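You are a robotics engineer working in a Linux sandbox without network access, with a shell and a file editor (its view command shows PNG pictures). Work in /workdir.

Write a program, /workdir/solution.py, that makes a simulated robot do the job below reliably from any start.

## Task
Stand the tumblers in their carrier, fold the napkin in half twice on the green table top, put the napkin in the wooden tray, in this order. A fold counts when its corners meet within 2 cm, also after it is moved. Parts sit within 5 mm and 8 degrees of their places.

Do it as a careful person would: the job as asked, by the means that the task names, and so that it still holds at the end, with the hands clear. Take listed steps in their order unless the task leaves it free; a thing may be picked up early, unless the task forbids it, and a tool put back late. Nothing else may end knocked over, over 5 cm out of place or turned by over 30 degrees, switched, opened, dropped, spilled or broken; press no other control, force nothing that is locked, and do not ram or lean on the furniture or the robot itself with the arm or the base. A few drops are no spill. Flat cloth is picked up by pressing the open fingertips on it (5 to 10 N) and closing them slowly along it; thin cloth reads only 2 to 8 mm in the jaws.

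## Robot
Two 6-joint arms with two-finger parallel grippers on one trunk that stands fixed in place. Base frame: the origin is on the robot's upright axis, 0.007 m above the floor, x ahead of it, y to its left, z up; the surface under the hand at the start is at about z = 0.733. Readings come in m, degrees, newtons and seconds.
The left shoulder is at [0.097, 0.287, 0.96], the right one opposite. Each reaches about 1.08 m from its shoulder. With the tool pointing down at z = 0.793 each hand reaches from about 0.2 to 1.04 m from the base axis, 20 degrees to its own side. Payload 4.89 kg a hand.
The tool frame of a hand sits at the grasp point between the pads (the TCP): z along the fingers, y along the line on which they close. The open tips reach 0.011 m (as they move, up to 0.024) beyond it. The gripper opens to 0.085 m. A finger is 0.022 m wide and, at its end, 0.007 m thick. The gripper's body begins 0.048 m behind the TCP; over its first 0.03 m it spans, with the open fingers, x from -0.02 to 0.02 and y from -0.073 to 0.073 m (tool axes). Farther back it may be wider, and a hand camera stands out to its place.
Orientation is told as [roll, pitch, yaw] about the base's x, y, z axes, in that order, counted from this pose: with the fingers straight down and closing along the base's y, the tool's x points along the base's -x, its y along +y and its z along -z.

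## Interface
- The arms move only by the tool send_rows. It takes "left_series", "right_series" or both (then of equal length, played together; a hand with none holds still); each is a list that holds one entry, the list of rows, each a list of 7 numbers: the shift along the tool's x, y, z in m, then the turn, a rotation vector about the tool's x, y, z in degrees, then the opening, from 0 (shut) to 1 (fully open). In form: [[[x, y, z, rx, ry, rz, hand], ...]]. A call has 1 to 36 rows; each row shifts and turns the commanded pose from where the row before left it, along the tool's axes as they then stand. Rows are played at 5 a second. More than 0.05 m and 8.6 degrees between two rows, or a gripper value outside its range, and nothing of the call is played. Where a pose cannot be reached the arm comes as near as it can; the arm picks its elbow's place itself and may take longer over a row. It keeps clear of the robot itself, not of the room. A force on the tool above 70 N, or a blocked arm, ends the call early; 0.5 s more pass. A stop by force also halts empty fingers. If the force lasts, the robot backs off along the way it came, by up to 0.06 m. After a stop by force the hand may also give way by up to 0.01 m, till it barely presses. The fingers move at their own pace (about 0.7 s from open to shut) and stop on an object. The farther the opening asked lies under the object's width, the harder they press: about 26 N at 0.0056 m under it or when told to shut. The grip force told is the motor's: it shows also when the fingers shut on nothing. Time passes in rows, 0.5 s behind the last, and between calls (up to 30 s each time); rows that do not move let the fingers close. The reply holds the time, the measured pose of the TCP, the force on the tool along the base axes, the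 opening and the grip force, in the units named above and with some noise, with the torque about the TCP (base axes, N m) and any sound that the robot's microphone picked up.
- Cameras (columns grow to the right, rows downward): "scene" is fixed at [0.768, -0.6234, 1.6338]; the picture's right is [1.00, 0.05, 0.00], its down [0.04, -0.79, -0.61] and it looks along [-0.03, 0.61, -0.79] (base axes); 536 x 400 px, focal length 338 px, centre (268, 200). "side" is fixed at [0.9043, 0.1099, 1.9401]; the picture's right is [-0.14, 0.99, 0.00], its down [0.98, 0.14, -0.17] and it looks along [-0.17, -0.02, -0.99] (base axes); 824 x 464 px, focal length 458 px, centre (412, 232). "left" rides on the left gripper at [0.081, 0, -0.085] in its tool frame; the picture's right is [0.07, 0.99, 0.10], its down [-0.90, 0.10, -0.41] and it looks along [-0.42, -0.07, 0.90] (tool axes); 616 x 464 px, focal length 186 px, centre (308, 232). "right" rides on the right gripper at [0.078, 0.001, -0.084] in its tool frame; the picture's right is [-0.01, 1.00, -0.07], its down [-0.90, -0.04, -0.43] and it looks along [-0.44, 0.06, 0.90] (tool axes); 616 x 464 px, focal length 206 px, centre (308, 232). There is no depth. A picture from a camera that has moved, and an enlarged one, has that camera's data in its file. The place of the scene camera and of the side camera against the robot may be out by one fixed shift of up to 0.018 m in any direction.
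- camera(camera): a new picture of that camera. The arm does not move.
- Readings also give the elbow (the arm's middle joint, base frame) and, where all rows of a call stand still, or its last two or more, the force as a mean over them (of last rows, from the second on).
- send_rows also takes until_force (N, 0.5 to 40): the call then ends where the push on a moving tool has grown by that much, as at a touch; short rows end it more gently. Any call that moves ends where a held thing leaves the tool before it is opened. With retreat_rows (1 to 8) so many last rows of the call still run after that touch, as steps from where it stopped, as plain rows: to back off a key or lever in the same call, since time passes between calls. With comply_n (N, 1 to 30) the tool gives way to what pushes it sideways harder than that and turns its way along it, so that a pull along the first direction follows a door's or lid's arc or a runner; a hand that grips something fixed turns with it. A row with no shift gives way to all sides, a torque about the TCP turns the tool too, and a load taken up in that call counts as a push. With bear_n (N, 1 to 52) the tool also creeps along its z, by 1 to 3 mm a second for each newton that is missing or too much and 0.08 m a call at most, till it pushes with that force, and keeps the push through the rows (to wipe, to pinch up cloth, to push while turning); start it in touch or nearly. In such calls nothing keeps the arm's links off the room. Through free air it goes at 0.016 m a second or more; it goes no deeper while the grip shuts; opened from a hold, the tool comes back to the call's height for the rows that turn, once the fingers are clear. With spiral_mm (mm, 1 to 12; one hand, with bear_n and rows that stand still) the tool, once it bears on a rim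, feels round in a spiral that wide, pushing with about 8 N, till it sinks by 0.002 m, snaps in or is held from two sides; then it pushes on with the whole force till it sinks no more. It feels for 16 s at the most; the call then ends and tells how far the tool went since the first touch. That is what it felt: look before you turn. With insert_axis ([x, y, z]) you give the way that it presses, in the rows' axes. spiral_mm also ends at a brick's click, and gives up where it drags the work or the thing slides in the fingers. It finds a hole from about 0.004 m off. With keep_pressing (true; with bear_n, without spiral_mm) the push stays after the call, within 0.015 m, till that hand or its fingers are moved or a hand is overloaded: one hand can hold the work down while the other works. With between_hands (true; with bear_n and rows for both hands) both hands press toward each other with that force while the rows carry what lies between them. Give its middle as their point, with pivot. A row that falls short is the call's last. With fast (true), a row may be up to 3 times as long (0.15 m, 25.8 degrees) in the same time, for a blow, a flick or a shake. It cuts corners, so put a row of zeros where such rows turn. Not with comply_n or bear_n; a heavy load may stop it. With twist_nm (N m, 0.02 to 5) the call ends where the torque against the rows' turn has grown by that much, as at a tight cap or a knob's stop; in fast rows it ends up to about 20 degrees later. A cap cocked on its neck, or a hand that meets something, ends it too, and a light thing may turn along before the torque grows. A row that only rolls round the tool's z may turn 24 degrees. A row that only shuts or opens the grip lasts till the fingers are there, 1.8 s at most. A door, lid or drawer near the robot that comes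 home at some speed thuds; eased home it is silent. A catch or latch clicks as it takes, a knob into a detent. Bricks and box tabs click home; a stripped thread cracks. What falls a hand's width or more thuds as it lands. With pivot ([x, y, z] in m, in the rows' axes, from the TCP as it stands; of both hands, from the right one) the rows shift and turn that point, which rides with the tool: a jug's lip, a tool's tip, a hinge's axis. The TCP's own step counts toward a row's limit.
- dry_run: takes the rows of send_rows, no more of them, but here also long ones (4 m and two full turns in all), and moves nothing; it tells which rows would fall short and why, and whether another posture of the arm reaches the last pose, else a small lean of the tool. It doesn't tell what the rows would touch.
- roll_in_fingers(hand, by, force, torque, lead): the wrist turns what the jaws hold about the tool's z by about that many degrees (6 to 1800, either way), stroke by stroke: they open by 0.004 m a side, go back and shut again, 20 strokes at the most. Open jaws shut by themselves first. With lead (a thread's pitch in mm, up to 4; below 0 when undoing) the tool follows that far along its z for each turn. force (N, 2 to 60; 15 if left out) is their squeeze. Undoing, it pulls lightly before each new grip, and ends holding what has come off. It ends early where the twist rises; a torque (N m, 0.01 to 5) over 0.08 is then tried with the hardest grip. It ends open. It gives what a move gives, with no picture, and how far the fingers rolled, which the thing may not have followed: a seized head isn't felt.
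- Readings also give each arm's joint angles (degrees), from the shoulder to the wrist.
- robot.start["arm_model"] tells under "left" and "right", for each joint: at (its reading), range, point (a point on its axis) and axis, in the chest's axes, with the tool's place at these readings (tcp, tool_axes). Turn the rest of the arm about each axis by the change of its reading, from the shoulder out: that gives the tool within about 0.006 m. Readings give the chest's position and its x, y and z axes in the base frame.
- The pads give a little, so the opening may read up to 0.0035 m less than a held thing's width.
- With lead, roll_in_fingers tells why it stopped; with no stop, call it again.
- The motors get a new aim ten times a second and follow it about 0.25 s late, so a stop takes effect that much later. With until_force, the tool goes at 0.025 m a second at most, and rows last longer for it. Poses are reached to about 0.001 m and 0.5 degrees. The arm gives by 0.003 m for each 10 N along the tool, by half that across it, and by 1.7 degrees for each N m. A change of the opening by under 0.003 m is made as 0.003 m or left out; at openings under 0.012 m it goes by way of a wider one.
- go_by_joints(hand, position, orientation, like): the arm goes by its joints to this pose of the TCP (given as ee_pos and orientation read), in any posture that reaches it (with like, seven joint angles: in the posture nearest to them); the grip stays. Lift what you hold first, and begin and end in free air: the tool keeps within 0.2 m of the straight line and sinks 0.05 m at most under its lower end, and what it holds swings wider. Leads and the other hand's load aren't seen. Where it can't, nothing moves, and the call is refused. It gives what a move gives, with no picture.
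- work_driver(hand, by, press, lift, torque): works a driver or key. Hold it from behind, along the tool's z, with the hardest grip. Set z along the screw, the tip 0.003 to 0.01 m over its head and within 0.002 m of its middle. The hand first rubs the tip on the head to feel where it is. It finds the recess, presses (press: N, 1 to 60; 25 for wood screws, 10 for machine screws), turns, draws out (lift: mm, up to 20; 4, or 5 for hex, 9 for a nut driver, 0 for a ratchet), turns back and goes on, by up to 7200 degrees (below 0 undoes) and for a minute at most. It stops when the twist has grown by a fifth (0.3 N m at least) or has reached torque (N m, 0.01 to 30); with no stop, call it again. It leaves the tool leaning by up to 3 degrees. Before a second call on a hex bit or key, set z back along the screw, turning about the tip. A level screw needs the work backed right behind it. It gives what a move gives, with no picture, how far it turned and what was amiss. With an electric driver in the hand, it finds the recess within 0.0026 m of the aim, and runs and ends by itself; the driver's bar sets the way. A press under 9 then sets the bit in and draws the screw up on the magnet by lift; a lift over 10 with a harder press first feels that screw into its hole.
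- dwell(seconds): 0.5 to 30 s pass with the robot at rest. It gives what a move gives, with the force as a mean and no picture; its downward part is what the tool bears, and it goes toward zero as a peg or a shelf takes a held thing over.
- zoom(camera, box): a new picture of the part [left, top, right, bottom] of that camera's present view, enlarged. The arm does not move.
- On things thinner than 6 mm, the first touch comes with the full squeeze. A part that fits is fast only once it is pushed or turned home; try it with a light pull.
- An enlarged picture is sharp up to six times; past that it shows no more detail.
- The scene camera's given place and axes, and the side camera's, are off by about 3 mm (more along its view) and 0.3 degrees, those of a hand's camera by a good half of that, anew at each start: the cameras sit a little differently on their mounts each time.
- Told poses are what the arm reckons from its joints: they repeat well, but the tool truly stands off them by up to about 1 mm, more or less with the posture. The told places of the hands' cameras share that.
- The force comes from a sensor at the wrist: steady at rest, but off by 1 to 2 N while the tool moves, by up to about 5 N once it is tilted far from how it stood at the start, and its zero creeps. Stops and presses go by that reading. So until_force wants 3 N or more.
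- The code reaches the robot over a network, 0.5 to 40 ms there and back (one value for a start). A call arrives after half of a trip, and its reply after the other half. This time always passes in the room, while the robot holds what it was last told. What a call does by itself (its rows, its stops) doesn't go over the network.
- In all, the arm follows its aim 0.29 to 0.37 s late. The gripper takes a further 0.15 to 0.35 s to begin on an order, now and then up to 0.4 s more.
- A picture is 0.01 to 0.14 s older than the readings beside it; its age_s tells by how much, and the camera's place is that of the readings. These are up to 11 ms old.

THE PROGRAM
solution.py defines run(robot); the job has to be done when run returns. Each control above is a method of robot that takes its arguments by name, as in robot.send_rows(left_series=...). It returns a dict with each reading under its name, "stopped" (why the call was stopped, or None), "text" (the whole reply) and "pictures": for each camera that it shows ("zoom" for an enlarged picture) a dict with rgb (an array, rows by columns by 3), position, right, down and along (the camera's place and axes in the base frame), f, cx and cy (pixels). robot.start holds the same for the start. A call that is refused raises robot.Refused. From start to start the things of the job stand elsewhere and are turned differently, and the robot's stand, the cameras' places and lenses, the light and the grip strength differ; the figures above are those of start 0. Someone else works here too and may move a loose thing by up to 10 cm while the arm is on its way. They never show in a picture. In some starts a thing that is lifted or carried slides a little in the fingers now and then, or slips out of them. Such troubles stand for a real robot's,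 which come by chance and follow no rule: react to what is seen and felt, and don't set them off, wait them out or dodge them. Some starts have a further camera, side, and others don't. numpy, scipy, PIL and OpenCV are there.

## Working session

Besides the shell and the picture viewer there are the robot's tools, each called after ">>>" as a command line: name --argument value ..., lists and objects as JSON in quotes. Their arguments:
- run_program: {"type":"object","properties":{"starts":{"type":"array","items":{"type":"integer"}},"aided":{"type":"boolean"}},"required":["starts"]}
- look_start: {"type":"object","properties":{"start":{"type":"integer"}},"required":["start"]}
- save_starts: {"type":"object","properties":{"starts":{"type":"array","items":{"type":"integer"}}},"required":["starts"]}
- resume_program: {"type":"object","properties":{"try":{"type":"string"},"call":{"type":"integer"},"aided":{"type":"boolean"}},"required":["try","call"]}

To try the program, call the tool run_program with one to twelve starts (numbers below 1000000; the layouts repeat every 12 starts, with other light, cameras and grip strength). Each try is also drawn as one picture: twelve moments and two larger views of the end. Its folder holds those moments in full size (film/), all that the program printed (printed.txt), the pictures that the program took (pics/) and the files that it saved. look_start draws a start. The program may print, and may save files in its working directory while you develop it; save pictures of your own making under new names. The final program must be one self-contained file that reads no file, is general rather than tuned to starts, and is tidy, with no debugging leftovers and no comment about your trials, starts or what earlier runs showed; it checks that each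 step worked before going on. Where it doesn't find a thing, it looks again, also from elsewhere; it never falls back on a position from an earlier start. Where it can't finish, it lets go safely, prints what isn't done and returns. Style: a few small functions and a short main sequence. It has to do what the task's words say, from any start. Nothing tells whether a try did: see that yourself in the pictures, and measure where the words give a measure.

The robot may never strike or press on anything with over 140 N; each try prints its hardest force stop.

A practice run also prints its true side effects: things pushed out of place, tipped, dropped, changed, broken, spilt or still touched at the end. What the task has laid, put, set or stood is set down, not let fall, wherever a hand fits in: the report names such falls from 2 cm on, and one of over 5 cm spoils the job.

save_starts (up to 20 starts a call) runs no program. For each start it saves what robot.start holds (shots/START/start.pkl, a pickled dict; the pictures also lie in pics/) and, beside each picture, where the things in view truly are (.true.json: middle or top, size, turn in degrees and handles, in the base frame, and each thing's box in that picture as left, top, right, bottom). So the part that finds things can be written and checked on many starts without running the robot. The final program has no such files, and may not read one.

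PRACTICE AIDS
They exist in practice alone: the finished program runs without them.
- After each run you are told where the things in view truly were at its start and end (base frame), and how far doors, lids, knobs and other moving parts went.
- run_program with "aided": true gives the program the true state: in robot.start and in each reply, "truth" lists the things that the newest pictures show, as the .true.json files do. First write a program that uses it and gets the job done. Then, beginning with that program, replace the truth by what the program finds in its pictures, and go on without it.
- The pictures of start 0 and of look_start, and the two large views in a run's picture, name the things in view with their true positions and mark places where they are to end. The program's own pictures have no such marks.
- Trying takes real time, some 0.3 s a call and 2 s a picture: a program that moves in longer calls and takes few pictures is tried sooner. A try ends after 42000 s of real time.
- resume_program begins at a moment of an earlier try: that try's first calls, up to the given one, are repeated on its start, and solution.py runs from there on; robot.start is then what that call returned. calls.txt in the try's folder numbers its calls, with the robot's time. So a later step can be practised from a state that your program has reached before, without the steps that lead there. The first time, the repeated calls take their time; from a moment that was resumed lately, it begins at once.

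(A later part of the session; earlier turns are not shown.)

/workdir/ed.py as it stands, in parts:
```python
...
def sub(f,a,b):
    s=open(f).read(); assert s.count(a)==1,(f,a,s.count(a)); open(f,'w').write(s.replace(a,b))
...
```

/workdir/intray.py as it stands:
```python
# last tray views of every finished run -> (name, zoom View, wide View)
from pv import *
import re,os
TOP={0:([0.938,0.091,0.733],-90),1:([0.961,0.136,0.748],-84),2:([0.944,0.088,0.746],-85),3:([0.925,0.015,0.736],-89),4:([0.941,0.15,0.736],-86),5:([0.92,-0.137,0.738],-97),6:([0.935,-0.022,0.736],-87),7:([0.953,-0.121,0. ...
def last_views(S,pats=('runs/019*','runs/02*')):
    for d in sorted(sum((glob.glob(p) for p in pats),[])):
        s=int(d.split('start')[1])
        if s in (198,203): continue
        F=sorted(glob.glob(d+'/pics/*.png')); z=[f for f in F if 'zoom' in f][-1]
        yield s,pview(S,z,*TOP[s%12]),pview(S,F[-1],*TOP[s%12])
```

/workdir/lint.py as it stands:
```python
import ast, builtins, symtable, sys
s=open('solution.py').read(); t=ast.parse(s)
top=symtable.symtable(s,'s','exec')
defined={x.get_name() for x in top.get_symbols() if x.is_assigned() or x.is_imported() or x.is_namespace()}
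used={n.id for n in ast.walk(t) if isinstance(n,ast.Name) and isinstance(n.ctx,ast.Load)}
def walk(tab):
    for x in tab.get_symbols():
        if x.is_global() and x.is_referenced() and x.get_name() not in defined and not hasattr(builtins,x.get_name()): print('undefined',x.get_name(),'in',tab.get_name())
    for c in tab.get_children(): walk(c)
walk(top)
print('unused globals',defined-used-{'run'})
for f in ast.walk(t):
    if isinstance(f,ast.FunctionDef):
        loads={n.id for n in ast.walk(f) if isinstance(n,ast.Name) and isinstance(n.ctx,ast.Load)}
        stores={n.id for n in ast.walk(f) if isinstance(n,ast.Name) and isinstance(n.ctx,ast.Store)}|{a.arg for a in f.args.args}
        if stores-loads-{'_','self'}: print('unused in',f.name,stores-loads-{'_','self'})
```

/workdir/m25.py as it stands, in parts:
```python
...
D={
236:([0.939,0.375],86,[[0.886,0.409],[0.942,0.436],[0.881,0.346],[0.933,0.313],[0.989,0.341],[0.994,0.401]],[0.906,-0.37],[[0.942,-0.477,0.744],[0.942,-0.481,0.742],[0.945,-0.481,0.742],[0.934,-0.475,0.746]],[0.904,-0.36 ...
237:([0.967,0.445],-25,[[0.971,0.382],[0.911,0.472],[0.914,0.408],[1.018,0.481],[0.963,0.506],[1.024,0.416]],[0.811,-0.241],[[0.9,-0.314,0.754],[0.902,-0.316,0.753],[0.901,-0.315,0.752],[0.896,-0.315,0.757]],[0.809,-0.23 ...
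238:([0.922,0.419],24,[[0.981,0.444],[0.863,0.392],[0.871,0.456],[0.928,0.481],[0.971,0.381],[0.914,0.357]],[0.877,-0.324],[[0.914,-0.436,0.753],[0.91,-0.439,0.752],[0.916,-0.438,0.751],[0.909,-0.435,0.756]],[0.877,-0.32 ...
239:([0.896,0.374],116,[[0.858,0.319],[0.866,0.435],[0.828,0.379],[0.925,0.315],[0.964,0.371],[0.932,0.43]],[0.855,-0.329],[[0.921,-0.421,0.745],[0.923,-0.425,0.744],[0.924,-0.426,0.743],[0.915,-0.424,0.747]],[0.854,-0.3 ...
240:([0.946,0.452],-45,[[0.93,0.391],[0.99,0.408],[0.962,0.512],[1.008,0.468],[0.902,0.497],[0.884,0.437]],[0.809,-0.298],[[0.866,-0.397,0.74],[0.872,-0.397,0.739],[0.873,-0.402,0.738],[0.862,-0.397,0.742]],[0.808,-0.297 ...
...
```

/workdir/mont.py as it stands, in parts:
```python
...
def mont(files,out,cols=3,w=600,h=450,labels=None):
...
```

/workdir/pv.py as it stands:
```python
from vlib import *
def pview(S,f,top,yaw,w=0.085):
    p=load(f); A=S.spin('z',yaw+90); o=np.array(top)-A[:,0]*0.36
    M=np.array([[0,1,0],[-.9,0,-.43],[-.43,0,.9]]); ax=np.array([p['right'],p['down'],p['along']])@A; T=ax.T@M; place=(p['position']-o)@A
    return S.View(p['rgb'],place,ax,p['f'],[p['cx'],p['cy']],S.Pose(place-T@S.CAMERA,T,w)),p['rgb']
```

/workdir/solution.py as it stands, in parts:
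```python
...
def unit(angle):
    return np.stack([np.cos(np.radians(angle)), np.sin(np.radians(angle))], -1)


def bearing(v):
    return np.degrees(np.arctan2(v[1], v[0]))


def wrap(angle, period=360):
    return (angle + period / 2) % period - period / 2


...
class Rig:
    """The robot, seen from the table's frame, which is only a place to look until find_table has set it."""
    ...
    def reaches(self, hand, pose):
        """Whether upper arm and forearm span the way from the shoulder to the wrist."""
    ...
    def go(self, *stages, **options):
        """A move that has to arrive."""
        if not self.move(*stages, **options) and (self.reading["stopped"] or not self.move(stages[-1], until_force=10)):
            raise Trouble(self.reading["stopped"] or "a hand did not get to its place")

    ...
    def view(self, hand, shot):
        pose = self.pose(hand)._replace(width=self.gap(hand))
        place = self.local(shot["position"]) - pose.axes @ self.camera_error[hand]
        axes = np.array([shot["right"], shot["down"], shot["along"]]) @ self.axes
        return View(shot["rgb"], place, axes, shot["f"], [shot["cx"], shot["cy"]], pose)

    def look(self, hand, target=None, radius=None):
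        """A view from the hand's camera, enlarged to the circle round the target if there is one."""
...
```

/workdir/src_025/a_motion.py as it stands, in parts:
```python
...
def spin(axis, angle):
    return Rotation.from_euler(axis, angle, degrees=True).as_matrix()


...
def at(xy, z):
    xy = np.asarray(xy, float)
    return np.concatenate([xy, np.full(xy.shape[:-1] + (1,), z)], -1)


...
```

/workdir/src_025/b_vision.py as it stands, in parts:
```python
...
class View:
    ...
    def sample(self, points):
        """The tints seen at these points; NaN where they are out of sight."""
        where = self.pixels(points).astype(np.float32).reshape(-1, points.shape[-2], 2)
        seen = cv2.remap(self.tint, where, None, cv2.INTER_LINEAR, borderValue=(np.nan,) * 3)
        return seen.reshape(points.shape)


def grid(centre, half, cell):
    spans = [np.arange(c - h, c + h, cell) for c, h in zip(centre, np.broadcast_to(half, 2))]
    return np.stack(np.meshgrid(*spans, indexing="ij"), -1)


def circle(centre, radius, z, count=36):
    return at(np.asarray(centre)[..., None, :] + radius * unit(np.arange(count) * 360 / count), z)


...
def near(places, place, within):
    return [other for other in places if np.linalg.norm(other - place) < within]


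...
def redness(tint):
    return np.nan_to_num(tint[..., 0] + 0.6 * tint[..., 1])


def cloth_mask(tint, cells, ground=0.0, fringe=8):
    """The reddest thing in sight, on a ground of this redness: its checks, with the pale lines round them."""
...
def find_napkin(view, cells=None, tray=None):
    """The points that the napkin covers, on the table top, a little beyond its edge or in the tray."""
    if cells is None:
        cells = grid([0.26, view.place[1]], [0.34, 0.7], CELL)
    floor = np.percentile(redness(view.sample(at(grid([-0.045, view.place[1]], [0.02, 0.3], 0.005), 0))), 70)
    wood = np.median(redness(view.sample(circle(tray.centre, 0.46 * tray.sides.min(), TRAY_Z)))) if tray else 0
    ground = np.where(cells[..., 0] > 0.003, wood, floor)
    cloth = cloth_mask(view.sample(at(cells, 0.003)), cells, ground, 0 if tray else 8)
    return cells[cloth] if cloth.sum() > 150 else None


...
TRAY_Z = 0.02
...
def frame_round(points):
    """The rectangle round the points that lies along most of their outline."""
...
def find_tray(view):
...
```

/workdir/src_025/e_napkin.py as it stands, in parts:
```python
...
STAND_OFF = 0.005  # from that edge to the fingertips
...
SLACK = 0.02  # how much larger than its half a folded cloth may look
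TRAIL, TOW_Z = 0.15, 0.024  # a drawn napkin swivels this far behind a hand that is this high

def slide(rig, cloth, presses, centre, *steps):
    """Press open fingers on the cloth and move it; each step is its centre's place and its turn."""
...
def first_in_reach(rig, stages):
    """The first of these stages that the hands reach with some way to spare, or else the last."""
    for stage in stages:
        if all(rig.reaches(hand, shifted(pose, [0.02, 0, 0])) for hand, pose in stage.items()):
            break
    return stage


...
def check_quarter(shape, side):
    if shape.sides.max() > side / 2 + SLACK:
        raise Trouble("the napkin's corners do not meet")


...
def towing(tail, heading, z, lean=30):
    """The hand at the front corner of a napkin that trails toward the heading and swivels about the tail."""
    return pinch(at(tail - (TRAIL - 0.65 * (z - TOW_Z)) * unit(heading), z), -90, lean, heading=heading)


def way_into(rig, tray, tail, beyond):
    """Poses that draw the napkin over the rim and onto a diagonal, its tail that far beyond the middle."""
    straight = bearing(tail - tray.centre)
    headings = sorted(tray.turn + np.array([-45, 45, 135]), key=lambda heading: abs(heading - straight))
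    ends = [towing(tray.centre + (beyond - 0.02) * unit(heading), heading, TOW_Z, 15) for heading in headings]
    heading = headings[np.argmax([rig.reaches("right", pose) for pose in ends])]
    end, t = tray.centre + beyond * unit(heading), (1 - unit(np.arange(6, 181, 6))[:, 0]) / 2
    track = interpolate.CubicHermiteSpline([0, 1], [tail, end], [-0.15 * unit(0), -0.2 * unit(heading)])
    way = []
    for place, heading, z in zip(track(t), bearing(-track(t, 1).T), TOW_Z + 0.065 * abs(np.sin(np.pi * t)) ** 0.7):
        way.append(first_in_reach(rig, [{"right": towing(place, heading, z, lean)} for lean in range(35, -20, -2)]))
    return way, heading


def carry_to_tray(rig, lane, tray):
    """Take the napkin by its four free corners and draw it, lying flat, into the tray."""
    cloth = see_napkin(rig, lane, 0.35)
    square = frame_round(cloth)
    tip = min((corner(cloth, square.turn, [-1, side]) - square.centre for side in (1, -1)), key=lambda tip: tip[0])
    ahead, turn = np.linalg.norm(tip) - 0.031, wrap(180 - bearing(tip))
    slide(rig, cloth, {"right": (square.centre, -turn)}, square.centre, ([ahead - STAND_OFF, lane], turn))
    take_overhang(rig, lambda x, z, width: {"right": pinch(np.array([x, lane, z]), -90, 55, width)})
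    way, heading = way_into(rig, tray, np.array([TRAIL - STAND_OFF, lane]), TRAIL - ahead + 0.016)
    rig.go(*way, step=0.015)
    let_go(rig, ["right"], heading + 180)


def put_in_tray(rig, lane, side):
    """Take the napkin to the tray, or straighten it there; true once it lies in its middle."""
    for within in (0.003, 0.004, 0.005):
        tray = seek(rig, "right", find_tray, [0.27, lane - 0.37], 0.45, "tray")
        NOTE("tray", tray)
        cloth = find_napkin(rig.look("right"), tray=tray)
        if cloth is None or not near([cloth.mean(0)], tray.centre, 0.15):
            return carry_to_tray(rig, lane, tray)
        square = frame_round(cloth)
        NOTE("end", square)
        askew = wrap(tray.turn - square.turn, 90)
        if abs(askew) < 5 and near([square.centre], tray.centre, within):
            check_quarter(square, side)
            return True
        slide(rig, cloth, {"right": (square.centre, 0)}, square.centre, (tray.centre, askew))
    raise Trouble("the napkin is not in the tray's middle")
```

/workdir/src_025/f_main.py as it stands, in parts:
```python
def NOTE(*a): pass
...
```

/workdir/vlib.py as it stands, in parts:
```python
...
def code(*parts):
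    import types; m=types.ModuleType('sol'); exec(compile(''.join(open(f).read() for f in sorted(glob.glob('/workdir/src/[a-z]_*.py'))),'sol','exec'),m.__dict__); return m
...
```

View /workdir/v/tray25.png

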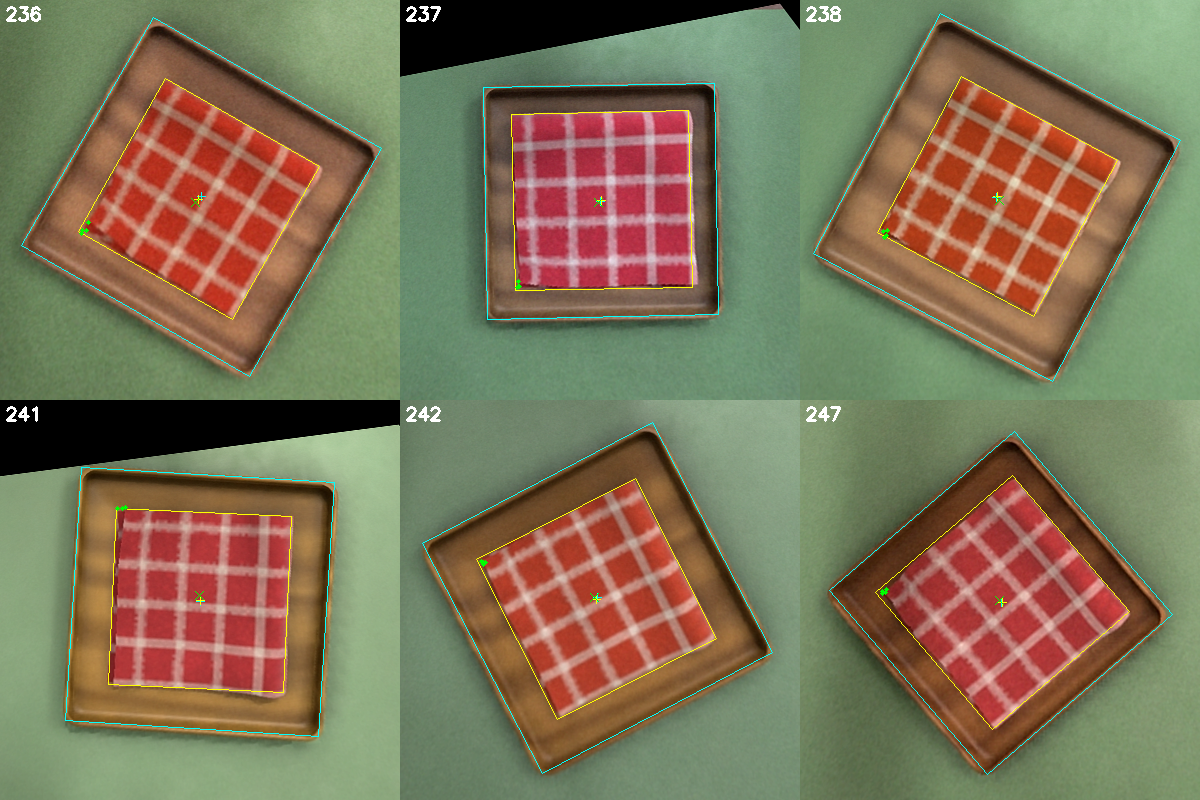

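```bash
cd /workdir && cat > it3.py <<'E'
from intray import *
from m25 import D
S=code(); R={}
for s,(z,zr),(w,wr) in last_views(S,('runs/025*',)):
    top,yaw=TOP[s%12]; A=S.spin('z',yaw+90); o=np.array(top)-A[:,0]*0.36
    L=lambda p:((np.append(p[:2],top[2])-o)@A)[:2]
    n,tr,C=L(D[s][3]),L(D[s][5]),np.array([L(c) for c in D[s][4]])
    u=C.mean(0)-n; u/=np.linalg.norm(u)
    tray=S.find_tray(z)
    for name,v in (('wide',w),('zoom',z)):
      for h in (0.003,0.009,0.014):
        cells=S.grid(tray.centre,0.2,0.002)
        wood=np.median(S.redness(v.sample(S.circle(tray.centre,0.46*tray.sides.min(),S.TRAY_Z))))
        cloth=cells[S.cloth_mask(v.sample(S.at(cells,h)),cells,wood,0)]
        for est,c in (('frame',S.frame_round(cloth).centre),('mean',cloth.mean(0))):
            R.setdefault((name,h,est),[]).append([*((n-tr)-(c-tray.centre))*1e3,*u])
for k,v in R.items():
    v=np.array(v); e,u=v[:,:2],v[:,2:]; b=(e*u).sum(1).mean(); r=e-b*u
    print(k,'bias along corner %.1f'%b,'rest mean',r.mean(0).round(1),'rms %.1f max %.1f'%(np.sqrt((r**2).sum(1).mean()),np.linalg.norm(r,axis=1).max()))
E
python3 it3.py; for s in 237 238 243; do echo; echo $s; awk '{printf "%s:%s ", $1, substr($4,1,1)}' runs/025_start$s/calls.txt | cut -c1-800; done; echo; cat mont.py
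```

```text
('wide', 0.003, 'frame') bias along corner 2.7 rest mean [-0.6  0.2] rms 1.5 max 3.6
('wide', 0.003, 'mean') bias along corner 3.0 rest mean [0.4 0.3] rms 1.4 max 2.3
('wide', 0.009, 'frame') bias along corner 2.9 rest mean [0.3 0.2] rms 1.4 max 2.5
('wide', 0.009, 'mean') bias along corner 3.0 rest mean [1.2 0.3] rms 1.8 max 2.8
('wide', 0.014, 'frame') bias along corner 2.9 rest mean [1.  0.3] rms 1.9 max 3.8
('wide', 0.014, 'mean') bias along corner 3.2 rest mean [2.  0.3] rms 2.5 max 4.5
('zoom', 0.003, 'frame') bias along corner 2.5 rest mean [-0.6  0.2] rms 1.3 max 2.6
('zoom', 0.003, 'mean') bias along corner 2.7 rest mean [0.3 0.3] rms 1.3 max 2.1
('zoom', 0.009, 'frame') bias along corner 2.7 rest mean [0.2 0.2] rms 1.1 max 1.9
('zoom', 0.009, 'mean') bias along corner 2.8 rest mean [1.1 0.3] rms 1.5 max 2.4
('zoom', 0.014, 'frame') bias along corner 2.8 rest mean [1.  0.3] rms 1.6 max 2.8
('zoom', 0.014, 'mean') bias along corner 3.0 rest mean [1.8 0.3] rms 2.2 max 3.5

237
1:s 2:c 3:c 4:c 5:s 6:s 7:s 8:s 9:c 10:c 11:s 12:c 13:c 14:s 15:c 16:c 17:s 18:s 19:s 20:c 21:z 22:s 23:c 24:s 25:s 26:s 27:s 28:s 29:c 30:s 31:s 32:s 33:s 34:s 35:c 36:z 37:s 38:c 39:s 40:s 41:s 42:s 43:s 44:c 45:s 46:s 47:s 48:s 49:s 50:c 51:z 52:s 53:c 54:s 55:s 56:s 57:s 58:s 59:s 60:c 61:z 62:s 63:c 64:s 65:s 66:s 67:s 68:s 69:c 70:s 71:s 72:s 73:s 74:s 75:c 76:z 77:s 78:c 79:s 80:s 81:s 82:s 83:s 84:c 85:s 86:s 87:s 88:s 89:s 90:c 91:z 92:s 93:c 94:s 95:s 96:s 97:s 98:s 99:c 100:s 101:s 102:s 103:s 104:s 105:c 106:z 107:s 108:c 109:s 110:s 111:s 112:s 113:s 114:c 115:s 116:s 117:s 118:s 119:s 120:c 121:z 122:s 123:s 124:s 125:c 126:z 127:s 128:c 129:z 130:s 131:c 132:z 133:s 134:c 135:s 136:s 137:s 138:s 139:c 140:c 141:s 142:s 143:s 144:s 145:s 146:s 147:s 148:s 149:c 150:c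 151:s 15

238
1:s 2:c 3:c 4:c 5:s 6:s 7:s 8:s 9:c 10:c 11:s 12:c 13:c 14:s 15:c 16:c 17:s 18:s 19:s 20:c 21:z 22:s 23:c 24:s 25:s 26:s 27:s 28:s 29:s 30:c 31:z 32:s 33:c 34:s 35:s 36:s 37:s 38:s 39:c 40:s 41:s 42:s 43:s 44:s 45:c 46:z 47:s 48:c 49:s 50:s 51:s 52:s 53:s 54:c 55:s 56:s 57:s 58:s 59:s 60:c 61:z 62:s 63:c 64:s 65:s 66:s 67:s 68:s 69:c 70:s 71:s 72:s 73:s 74:s 75:c 76:z 77:s 78:c 79:s 80:s 81:s 82:s 83:s 84:c 85:s 86:s 87:s 88:s 89:s 90:c 91:z 92:s 93:c 94:s 95:s 96:s 97:s 98:s 99:c 100:s 101:s 102:s 103:s 104:s 105:c 106:z 107:s 108:c 109:s 110:s 111:s 112:s 113:s 114:c 115:s 116:s 117:s 118:s 119:s 120:c 121:z 122:s 123:s 124:s 125:c 126:z 127:s 128:c 129:z 130:s 131:c 132:z 133:s 134:c 135:s 136:s 137:s 138:s 139:s 140:c 141:c 142:s 143:s 144:s 145:s 146:s 147:s 148:s 149:s 150:c 151:c 15

243
1:s 2:c 3:c 4:c 5:s 6:s 7:s 8:s 9:c 10:c 11:s 12:c 13:c 14:s 15:c 16:c 17:s 18:s 19:s 20:c 21:z 22:s 23:c 24:s 25:s 26:s 27:s 28:s 29:c 30:s 31:s 32:s 33:s 34:s 35:c 36:z 37:s 38:c 39:s 40:s 41:s 42:s 43:s 44:c 45:s 46:s 47:s 48:s 49:s 50:c 51:z 52:s 53:c 54:s 55:s 56:s 57:s 58:s 59:c 60:s 61:s 62:s 63:s 64:s 65:c 66:z 67:s 68:c 69:s 70:s 71:s 72:s 73:s 74:c 75:s 76:s 77:s 78:s 79:s 80:c 81:z 82:s 83:c 84:s 85:s 86:s 87:s 88:s 89:c 90:s 91:s 92:s 93:s 94:s 95:s 96:s 97:s 98:s 99:s 100:c 101:z 102:s 103:c 104:s 105:s 106:s 107:s 108:s 109:c 110:s 111:s 112:s 113:s 114:s 115:c 116:z 117:s 118:c 119:s 120:s 121:s 122:s 123:s 124:c 125:s 126:s 127:s 128:s 129:s 130:c 131:z 132:s 133:s 134:s 135:c 136:z 137:s 138:c 139:z 140:s 141:c 142:z 143:s 144:c 145:s 146:s 147:s 148:s 149:c 150:c 151:s 15

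import sys
from PIL import Image, ImageDraw
def mont(files,out,cols=3,w=600,h=450,labels=None):
    rows=(len(files)+cols-1)//cols
    M=Image.new('RGB',(cols*w,rows*h))
    for i,f in enumerate(files):
        im=Image.open(f).convert('RGB') if isinstance(f,str) else Image.fromarray(f)
        s=min(w/im.width,h/im.height)
        im=im.resize((int(im.width*s),int(im.height*s)),Image.LANCZOS)
        ImageDraw.Draw(im).text((3,3),labels[i] if labels else (f[-32:] if isinstance(f,str) else str(i)),fill=(255,255,0))
        M.paste(im,((i%cols)*w,(i//cols)*h))
    M.save(out)
if __name__=='__main__':
    mont(sys.argv[5:],sys.argv[1],int(sys.argv[2]),int(sys.argv[3]),int(sys.argv[4]))
```

```bash
cd /workdir && python3 mont.py v/a.png 3 420 316 runs/025_start237/pics/051_zoom.png runs/025_start237/pics/053_left.png runs/025_start237/pics/061_zoom.png runs/025_start238/pics/021_zoom.png runs/025_start238/pics/023_left.png runs/025_start238/pics/031_zoom.png runs/025_start243/pics/051_zoom.png runs/025_start243/pics/059_left.png runs/025_start243/pics/089_left.png 2>&1 | tail -1; ls runs/025_start237/pics | grep png | head -30 | tr '\n' ' '
```

```text
FileNotFoundError: [Errno 2] No such file or directory: 'runs/025_start237/pics/051_zoom.png'
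000_left.png 000_right.png 000_scene.png 000_side.png 002_left.png 003_right.png 004_right.png 011_left.png 012_right.png 014_left.png 015_right.png 018_left.png 019_right.png 024_left.png 025_zoom.png 027_left.png 035_left.png 043_left.png 044_zoom.png 046_left.png 054_left.png 061_left.png 062_zoom.png 065_left.png 073_left.png 074_zoom.png 077_left.png 085_left.png 092_left.png 093_zoom.png 
```

```bash
cd /workdir && cat > pc.py <<'E'
import glob,sys
from mont import mont
def pic(run,call):
    d='runs/'+run; L=[l.split() for l in open(d+'/calls.txt')]; L=[int(l[0]) for l in L if l[3] in('camera','zoom')]
    F=[f for f in sorted(glob.glob(d+'/pics/*.png')) if '/000_' not in f]
    return F[L.index(call)]
if __name__=='__main__':
    A=[a.split(':') for a in sys.argv[1:]]
    mont([pic(r,int(c)) for r,cs in A for c in cs.split(',')],'v/a.png',3,420,316,[r+' #'+c for r,cs in A for c in cs.split(',')])
E
python3 pc.py 025_start237:51,53,61 025_start238:21,23,31 025_start243:51,59,89
```

```text
(no output)
```

View /workdir/v/a.png

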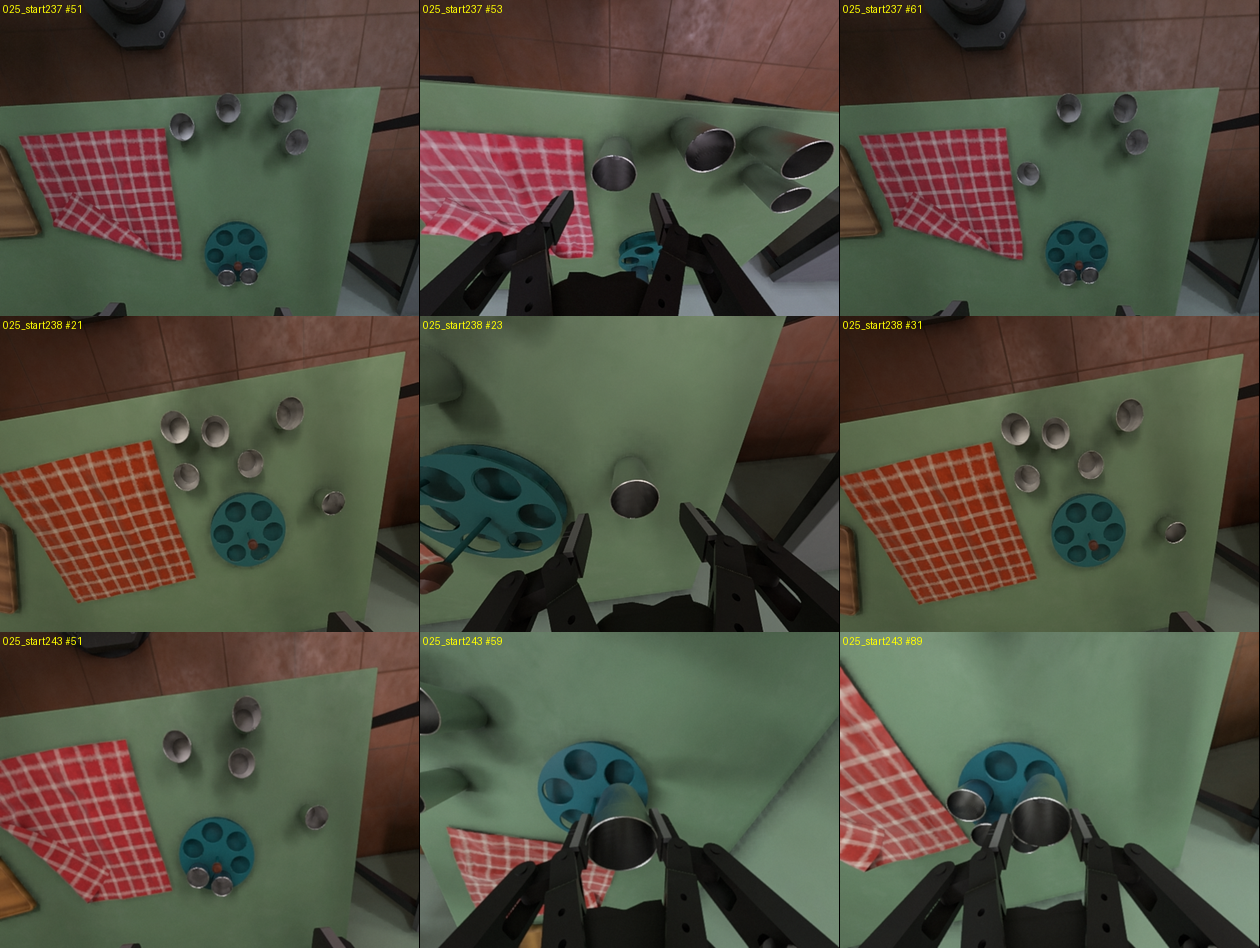

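```bash
cd /workdir && python3 - <<'E'
from ed import sub, func
sub('src/b_vision.py','''    wood = np.median(redness(view.sample(circle(tray.centre, 0.46 * tray.sides.min(), TRAY_Z)))) if tray else 0
    ground = np.where(cells[..., 0] > 0.003, wood, floor)
    cloth = cloth_mask(view.sample(at(cells, 0.003)), cells, ground, 0 if tray else 8)
''','''    wood = np.median(redness(view.sample(circle(tray.centre, 0.46 * tray.sides.min(), TRAY_Z)))) if tray else 0
    z, fringe = (0.009, 0) if tray else (0.003, 8)
    cloth = cloth_mask(view.sample(at(cells, z)), cells, np.where(cells[..., 0] > 0.003, wood, floor), fringe)
''')
f='src/e_napkin.py'
sub(f,'''TRAIL, TOW_Z =''','''OFF_CENTRE = 0.0025  # the four layers' middle lies this much nearer the free corners than their outline's
TRAIL, TOW_Z =''')
sub(f,'''def way_into(rig, tray, tail, beyond):
    """Poses that draw the napkin over the rim and onto a diagonal, its tail that far beyond the middle."""
    straight = bearing(tail - tray.centre)
    headings = sorted(tray.turn + np.array([-45, 45, 135]), key=lambda heading: abs(heading - straight))
    ends = [towing(tray.centre + (beyond - 0.02) * unit(heading), heading, TOW_Z, 15) for heading in headings]
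    heading = headings[np.argmax([rig.reaches("right", pose) for pose in ends])]
    end, t = tray.centre + beyond * unit(heading), (1 - unit(np.arange(6, 181, 6))[:, 0]) / 2
    track = interpolate.CubicHermiteSpline([0, 1], [tail, end], [-0.15 * unit(0), -0.2 * unit(heading)])
    way = []
    for place, heading, z in zip(track(t), bearing(-track(t, 1).T), TOW_Z + 0.065 * abs(np.sin(np.pi * t)) ** 0.7):
        way.append(first_in_reach(rig, [{"right": towing(place, heading, z, lean)} for lean in range(35, -20, -2)]))
    return way, heading


def carry_to_tray(rig, lane, tray):
''','''def diagonal(rig, lane, tray):
    """The heading of the tray's diagonal along which the hand can draw the napkin in most directly."""
    straight = bearing([TRAIL - STAND_OFF, lane] - tray.centre)
    headings = sorted(tray.turn + np.array([-45, 45, 135]), key=lambda heading: abs(heading - straight))
    ends = [towing(tray.centre + 0.05 * unit(heading), heading, TOW_Z, 15) for heading in headings]
    return headings[np.argmax([rig.reaches("right", pose) for pose in ends])]


def way_into(rig, tail, end, heading):
    """Stages that draw the napkin over the tray's rim until its tail lies at the end, toward the heading."""
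    t = (1 - unit(np.arange(6, 181, 6))[:, 0]) / 2
    track = interpolate.CubicHermiteSpline([0, 1], [tail, end], [-0.15 * unit(0), -0.2 * unit(heading)])
    way = zip(track(t), bearing(-track(t, 1).T), TOW_Z + 0.065 * abs(np.sin(np.pi * t)) ** 0.7)
    return [first_in_reach(rig, [{"right": towing(*point, lean)} for lean in range(35, -20, -2)]) for point in way]


def carry_to_tray(rig, lane, tray, heading):
''')
sub(f,'''    way, heading = way_into(rig, tray, np.array([TRAIL - STAND_OFF, lane]), TRAIL - ahead + 0.016)
    rig.go(*way, step=0.015)
''','''    end = tray.centre + (TRAIL - ahead + 0.016) * unit(heading)
    rig.go(*way_into(rig, [TRAIL - STAND_OFF, lane], end, heading), step=0.015)
''')
sub(f,'''    for within in (0.003, 0.004, 0.005):''','''    for within in (0.002, 0.002, 0.003, 0.004):''')
sub(f,'''        cloth = find_napkin(rig.look("right"), tray=tray)
        if cloth is None or not near([cloth.mean(0)], tray.centre, 0.15):
            return carry_to_tray(rig, lane, tray)
        square = frame_round(cloth)
        NOTE("end", square)
        askew = wrap(tray.turn - square.turn, 90)
        if abs(askew) < 5 and near([square.centre], tray.centre, within):
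            check_quarter(square, side)
            return True
        slide(rig, cloth, {"right": (square.centre, 0)}, square.centre, (tray.centre, askew))
''','''        cloth, heading = find_napkin(rig.look("right"), tray=tray), diagonal(rig, lane, tray)
        if cloth is None or not near([cloth.mean(0)], tray.centre, 0.15):
            return carry_to_tray(rig, lane, tray, heading)
        square = frame_round(cloth)
        NOTE("end", square)
        middle, askew = square.centre - OFF_CENTRE * unit(heading), wrap(tray.turn - square.turn, 90)
        if abs(askew) < 5 and near([middle], tray.centre, within):
            check_quarter(square, side)
            return True
        slide(rig, cloth, {"right": (middle, 0)}, middle, (tray.centre, askew))
''')
E
./final.sh; awk 'length>120' solution.py; grep -n "NOTE\|SNAP" solution.py; python3 lint.py
cat > it4.py <<'E'
from intray import *
import types
S=code(); O=types.ModuleType('o'); exec(open('solution_025.py').read(),O.__dict__)
for s,(z,zr),(w,wr) in last_views(S,('runs/025*',)):
    top,yaw=TOP[s%12]
    class R: start={}
    rig=S.Rig(R); rig.axes=S.spin('z',yaw+90); rig.origin=np.array(top)-rig.axes[:,0]*0.36
    tray=S.find_tray(z); lane=tray.centre[1]+0.38
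    h=S.diagonal(rig,lane,tray); new=S.way_into(rig,[S.TRAIL-S.STAND_OFF,lane],tray.centre+0.07*S.unit(h),h)
    old,h0=O.way_into(rig,tray,np.array([S.TRAIL-S.STAND_OFF,lane]),0.07)
    print(s,round(h,1),round(h0,1),max(abs(a['right'].tcp-b['right'].tcp).max()+abs(a['right'].axes-b['right'].axes).max() for a,b in zip(new,old)),S.frame_round(S.find_napkin(w,tray=tray)).sides)
E
python3 it4.py
```

```text
1020 solution.py
unused globals set()
236 105.0 105.0 0.0 [0.1727 0.1749]
237 136.0 136.0 0.0 [0.1734 0.1742]
238 107.0 107.0 0.0 [0.1744 0.1744]
239 118.0 118.0 0.0 [0.1728 0.1753]
240 121.8 121.7 0.0 [0.1731 0.1748]
241 41.5 41.5 0.0 [0.1743 0.1715]
242 72.8 72.8 0.0 [0.1763 0.1772]
243 51.5 51.5 0.0 [0.1749 0.1742]
244 101.0 101.0 0.0 [0.1754 0.1753]
245 68.2 68.3 0.0 [0.1756 0.1754]
246 132.5 132.5 0.0 [0.1715 0.1723]
247 85.8 85.8 0.0 [0.177  0.1781]
```

```bash
cd /workdir && cp solution.py solution_026.py && cp -r src src_026; md5sum solution.py
```

```text
6602bbbe581f89720e1b9e10e1954471  solution.py
```

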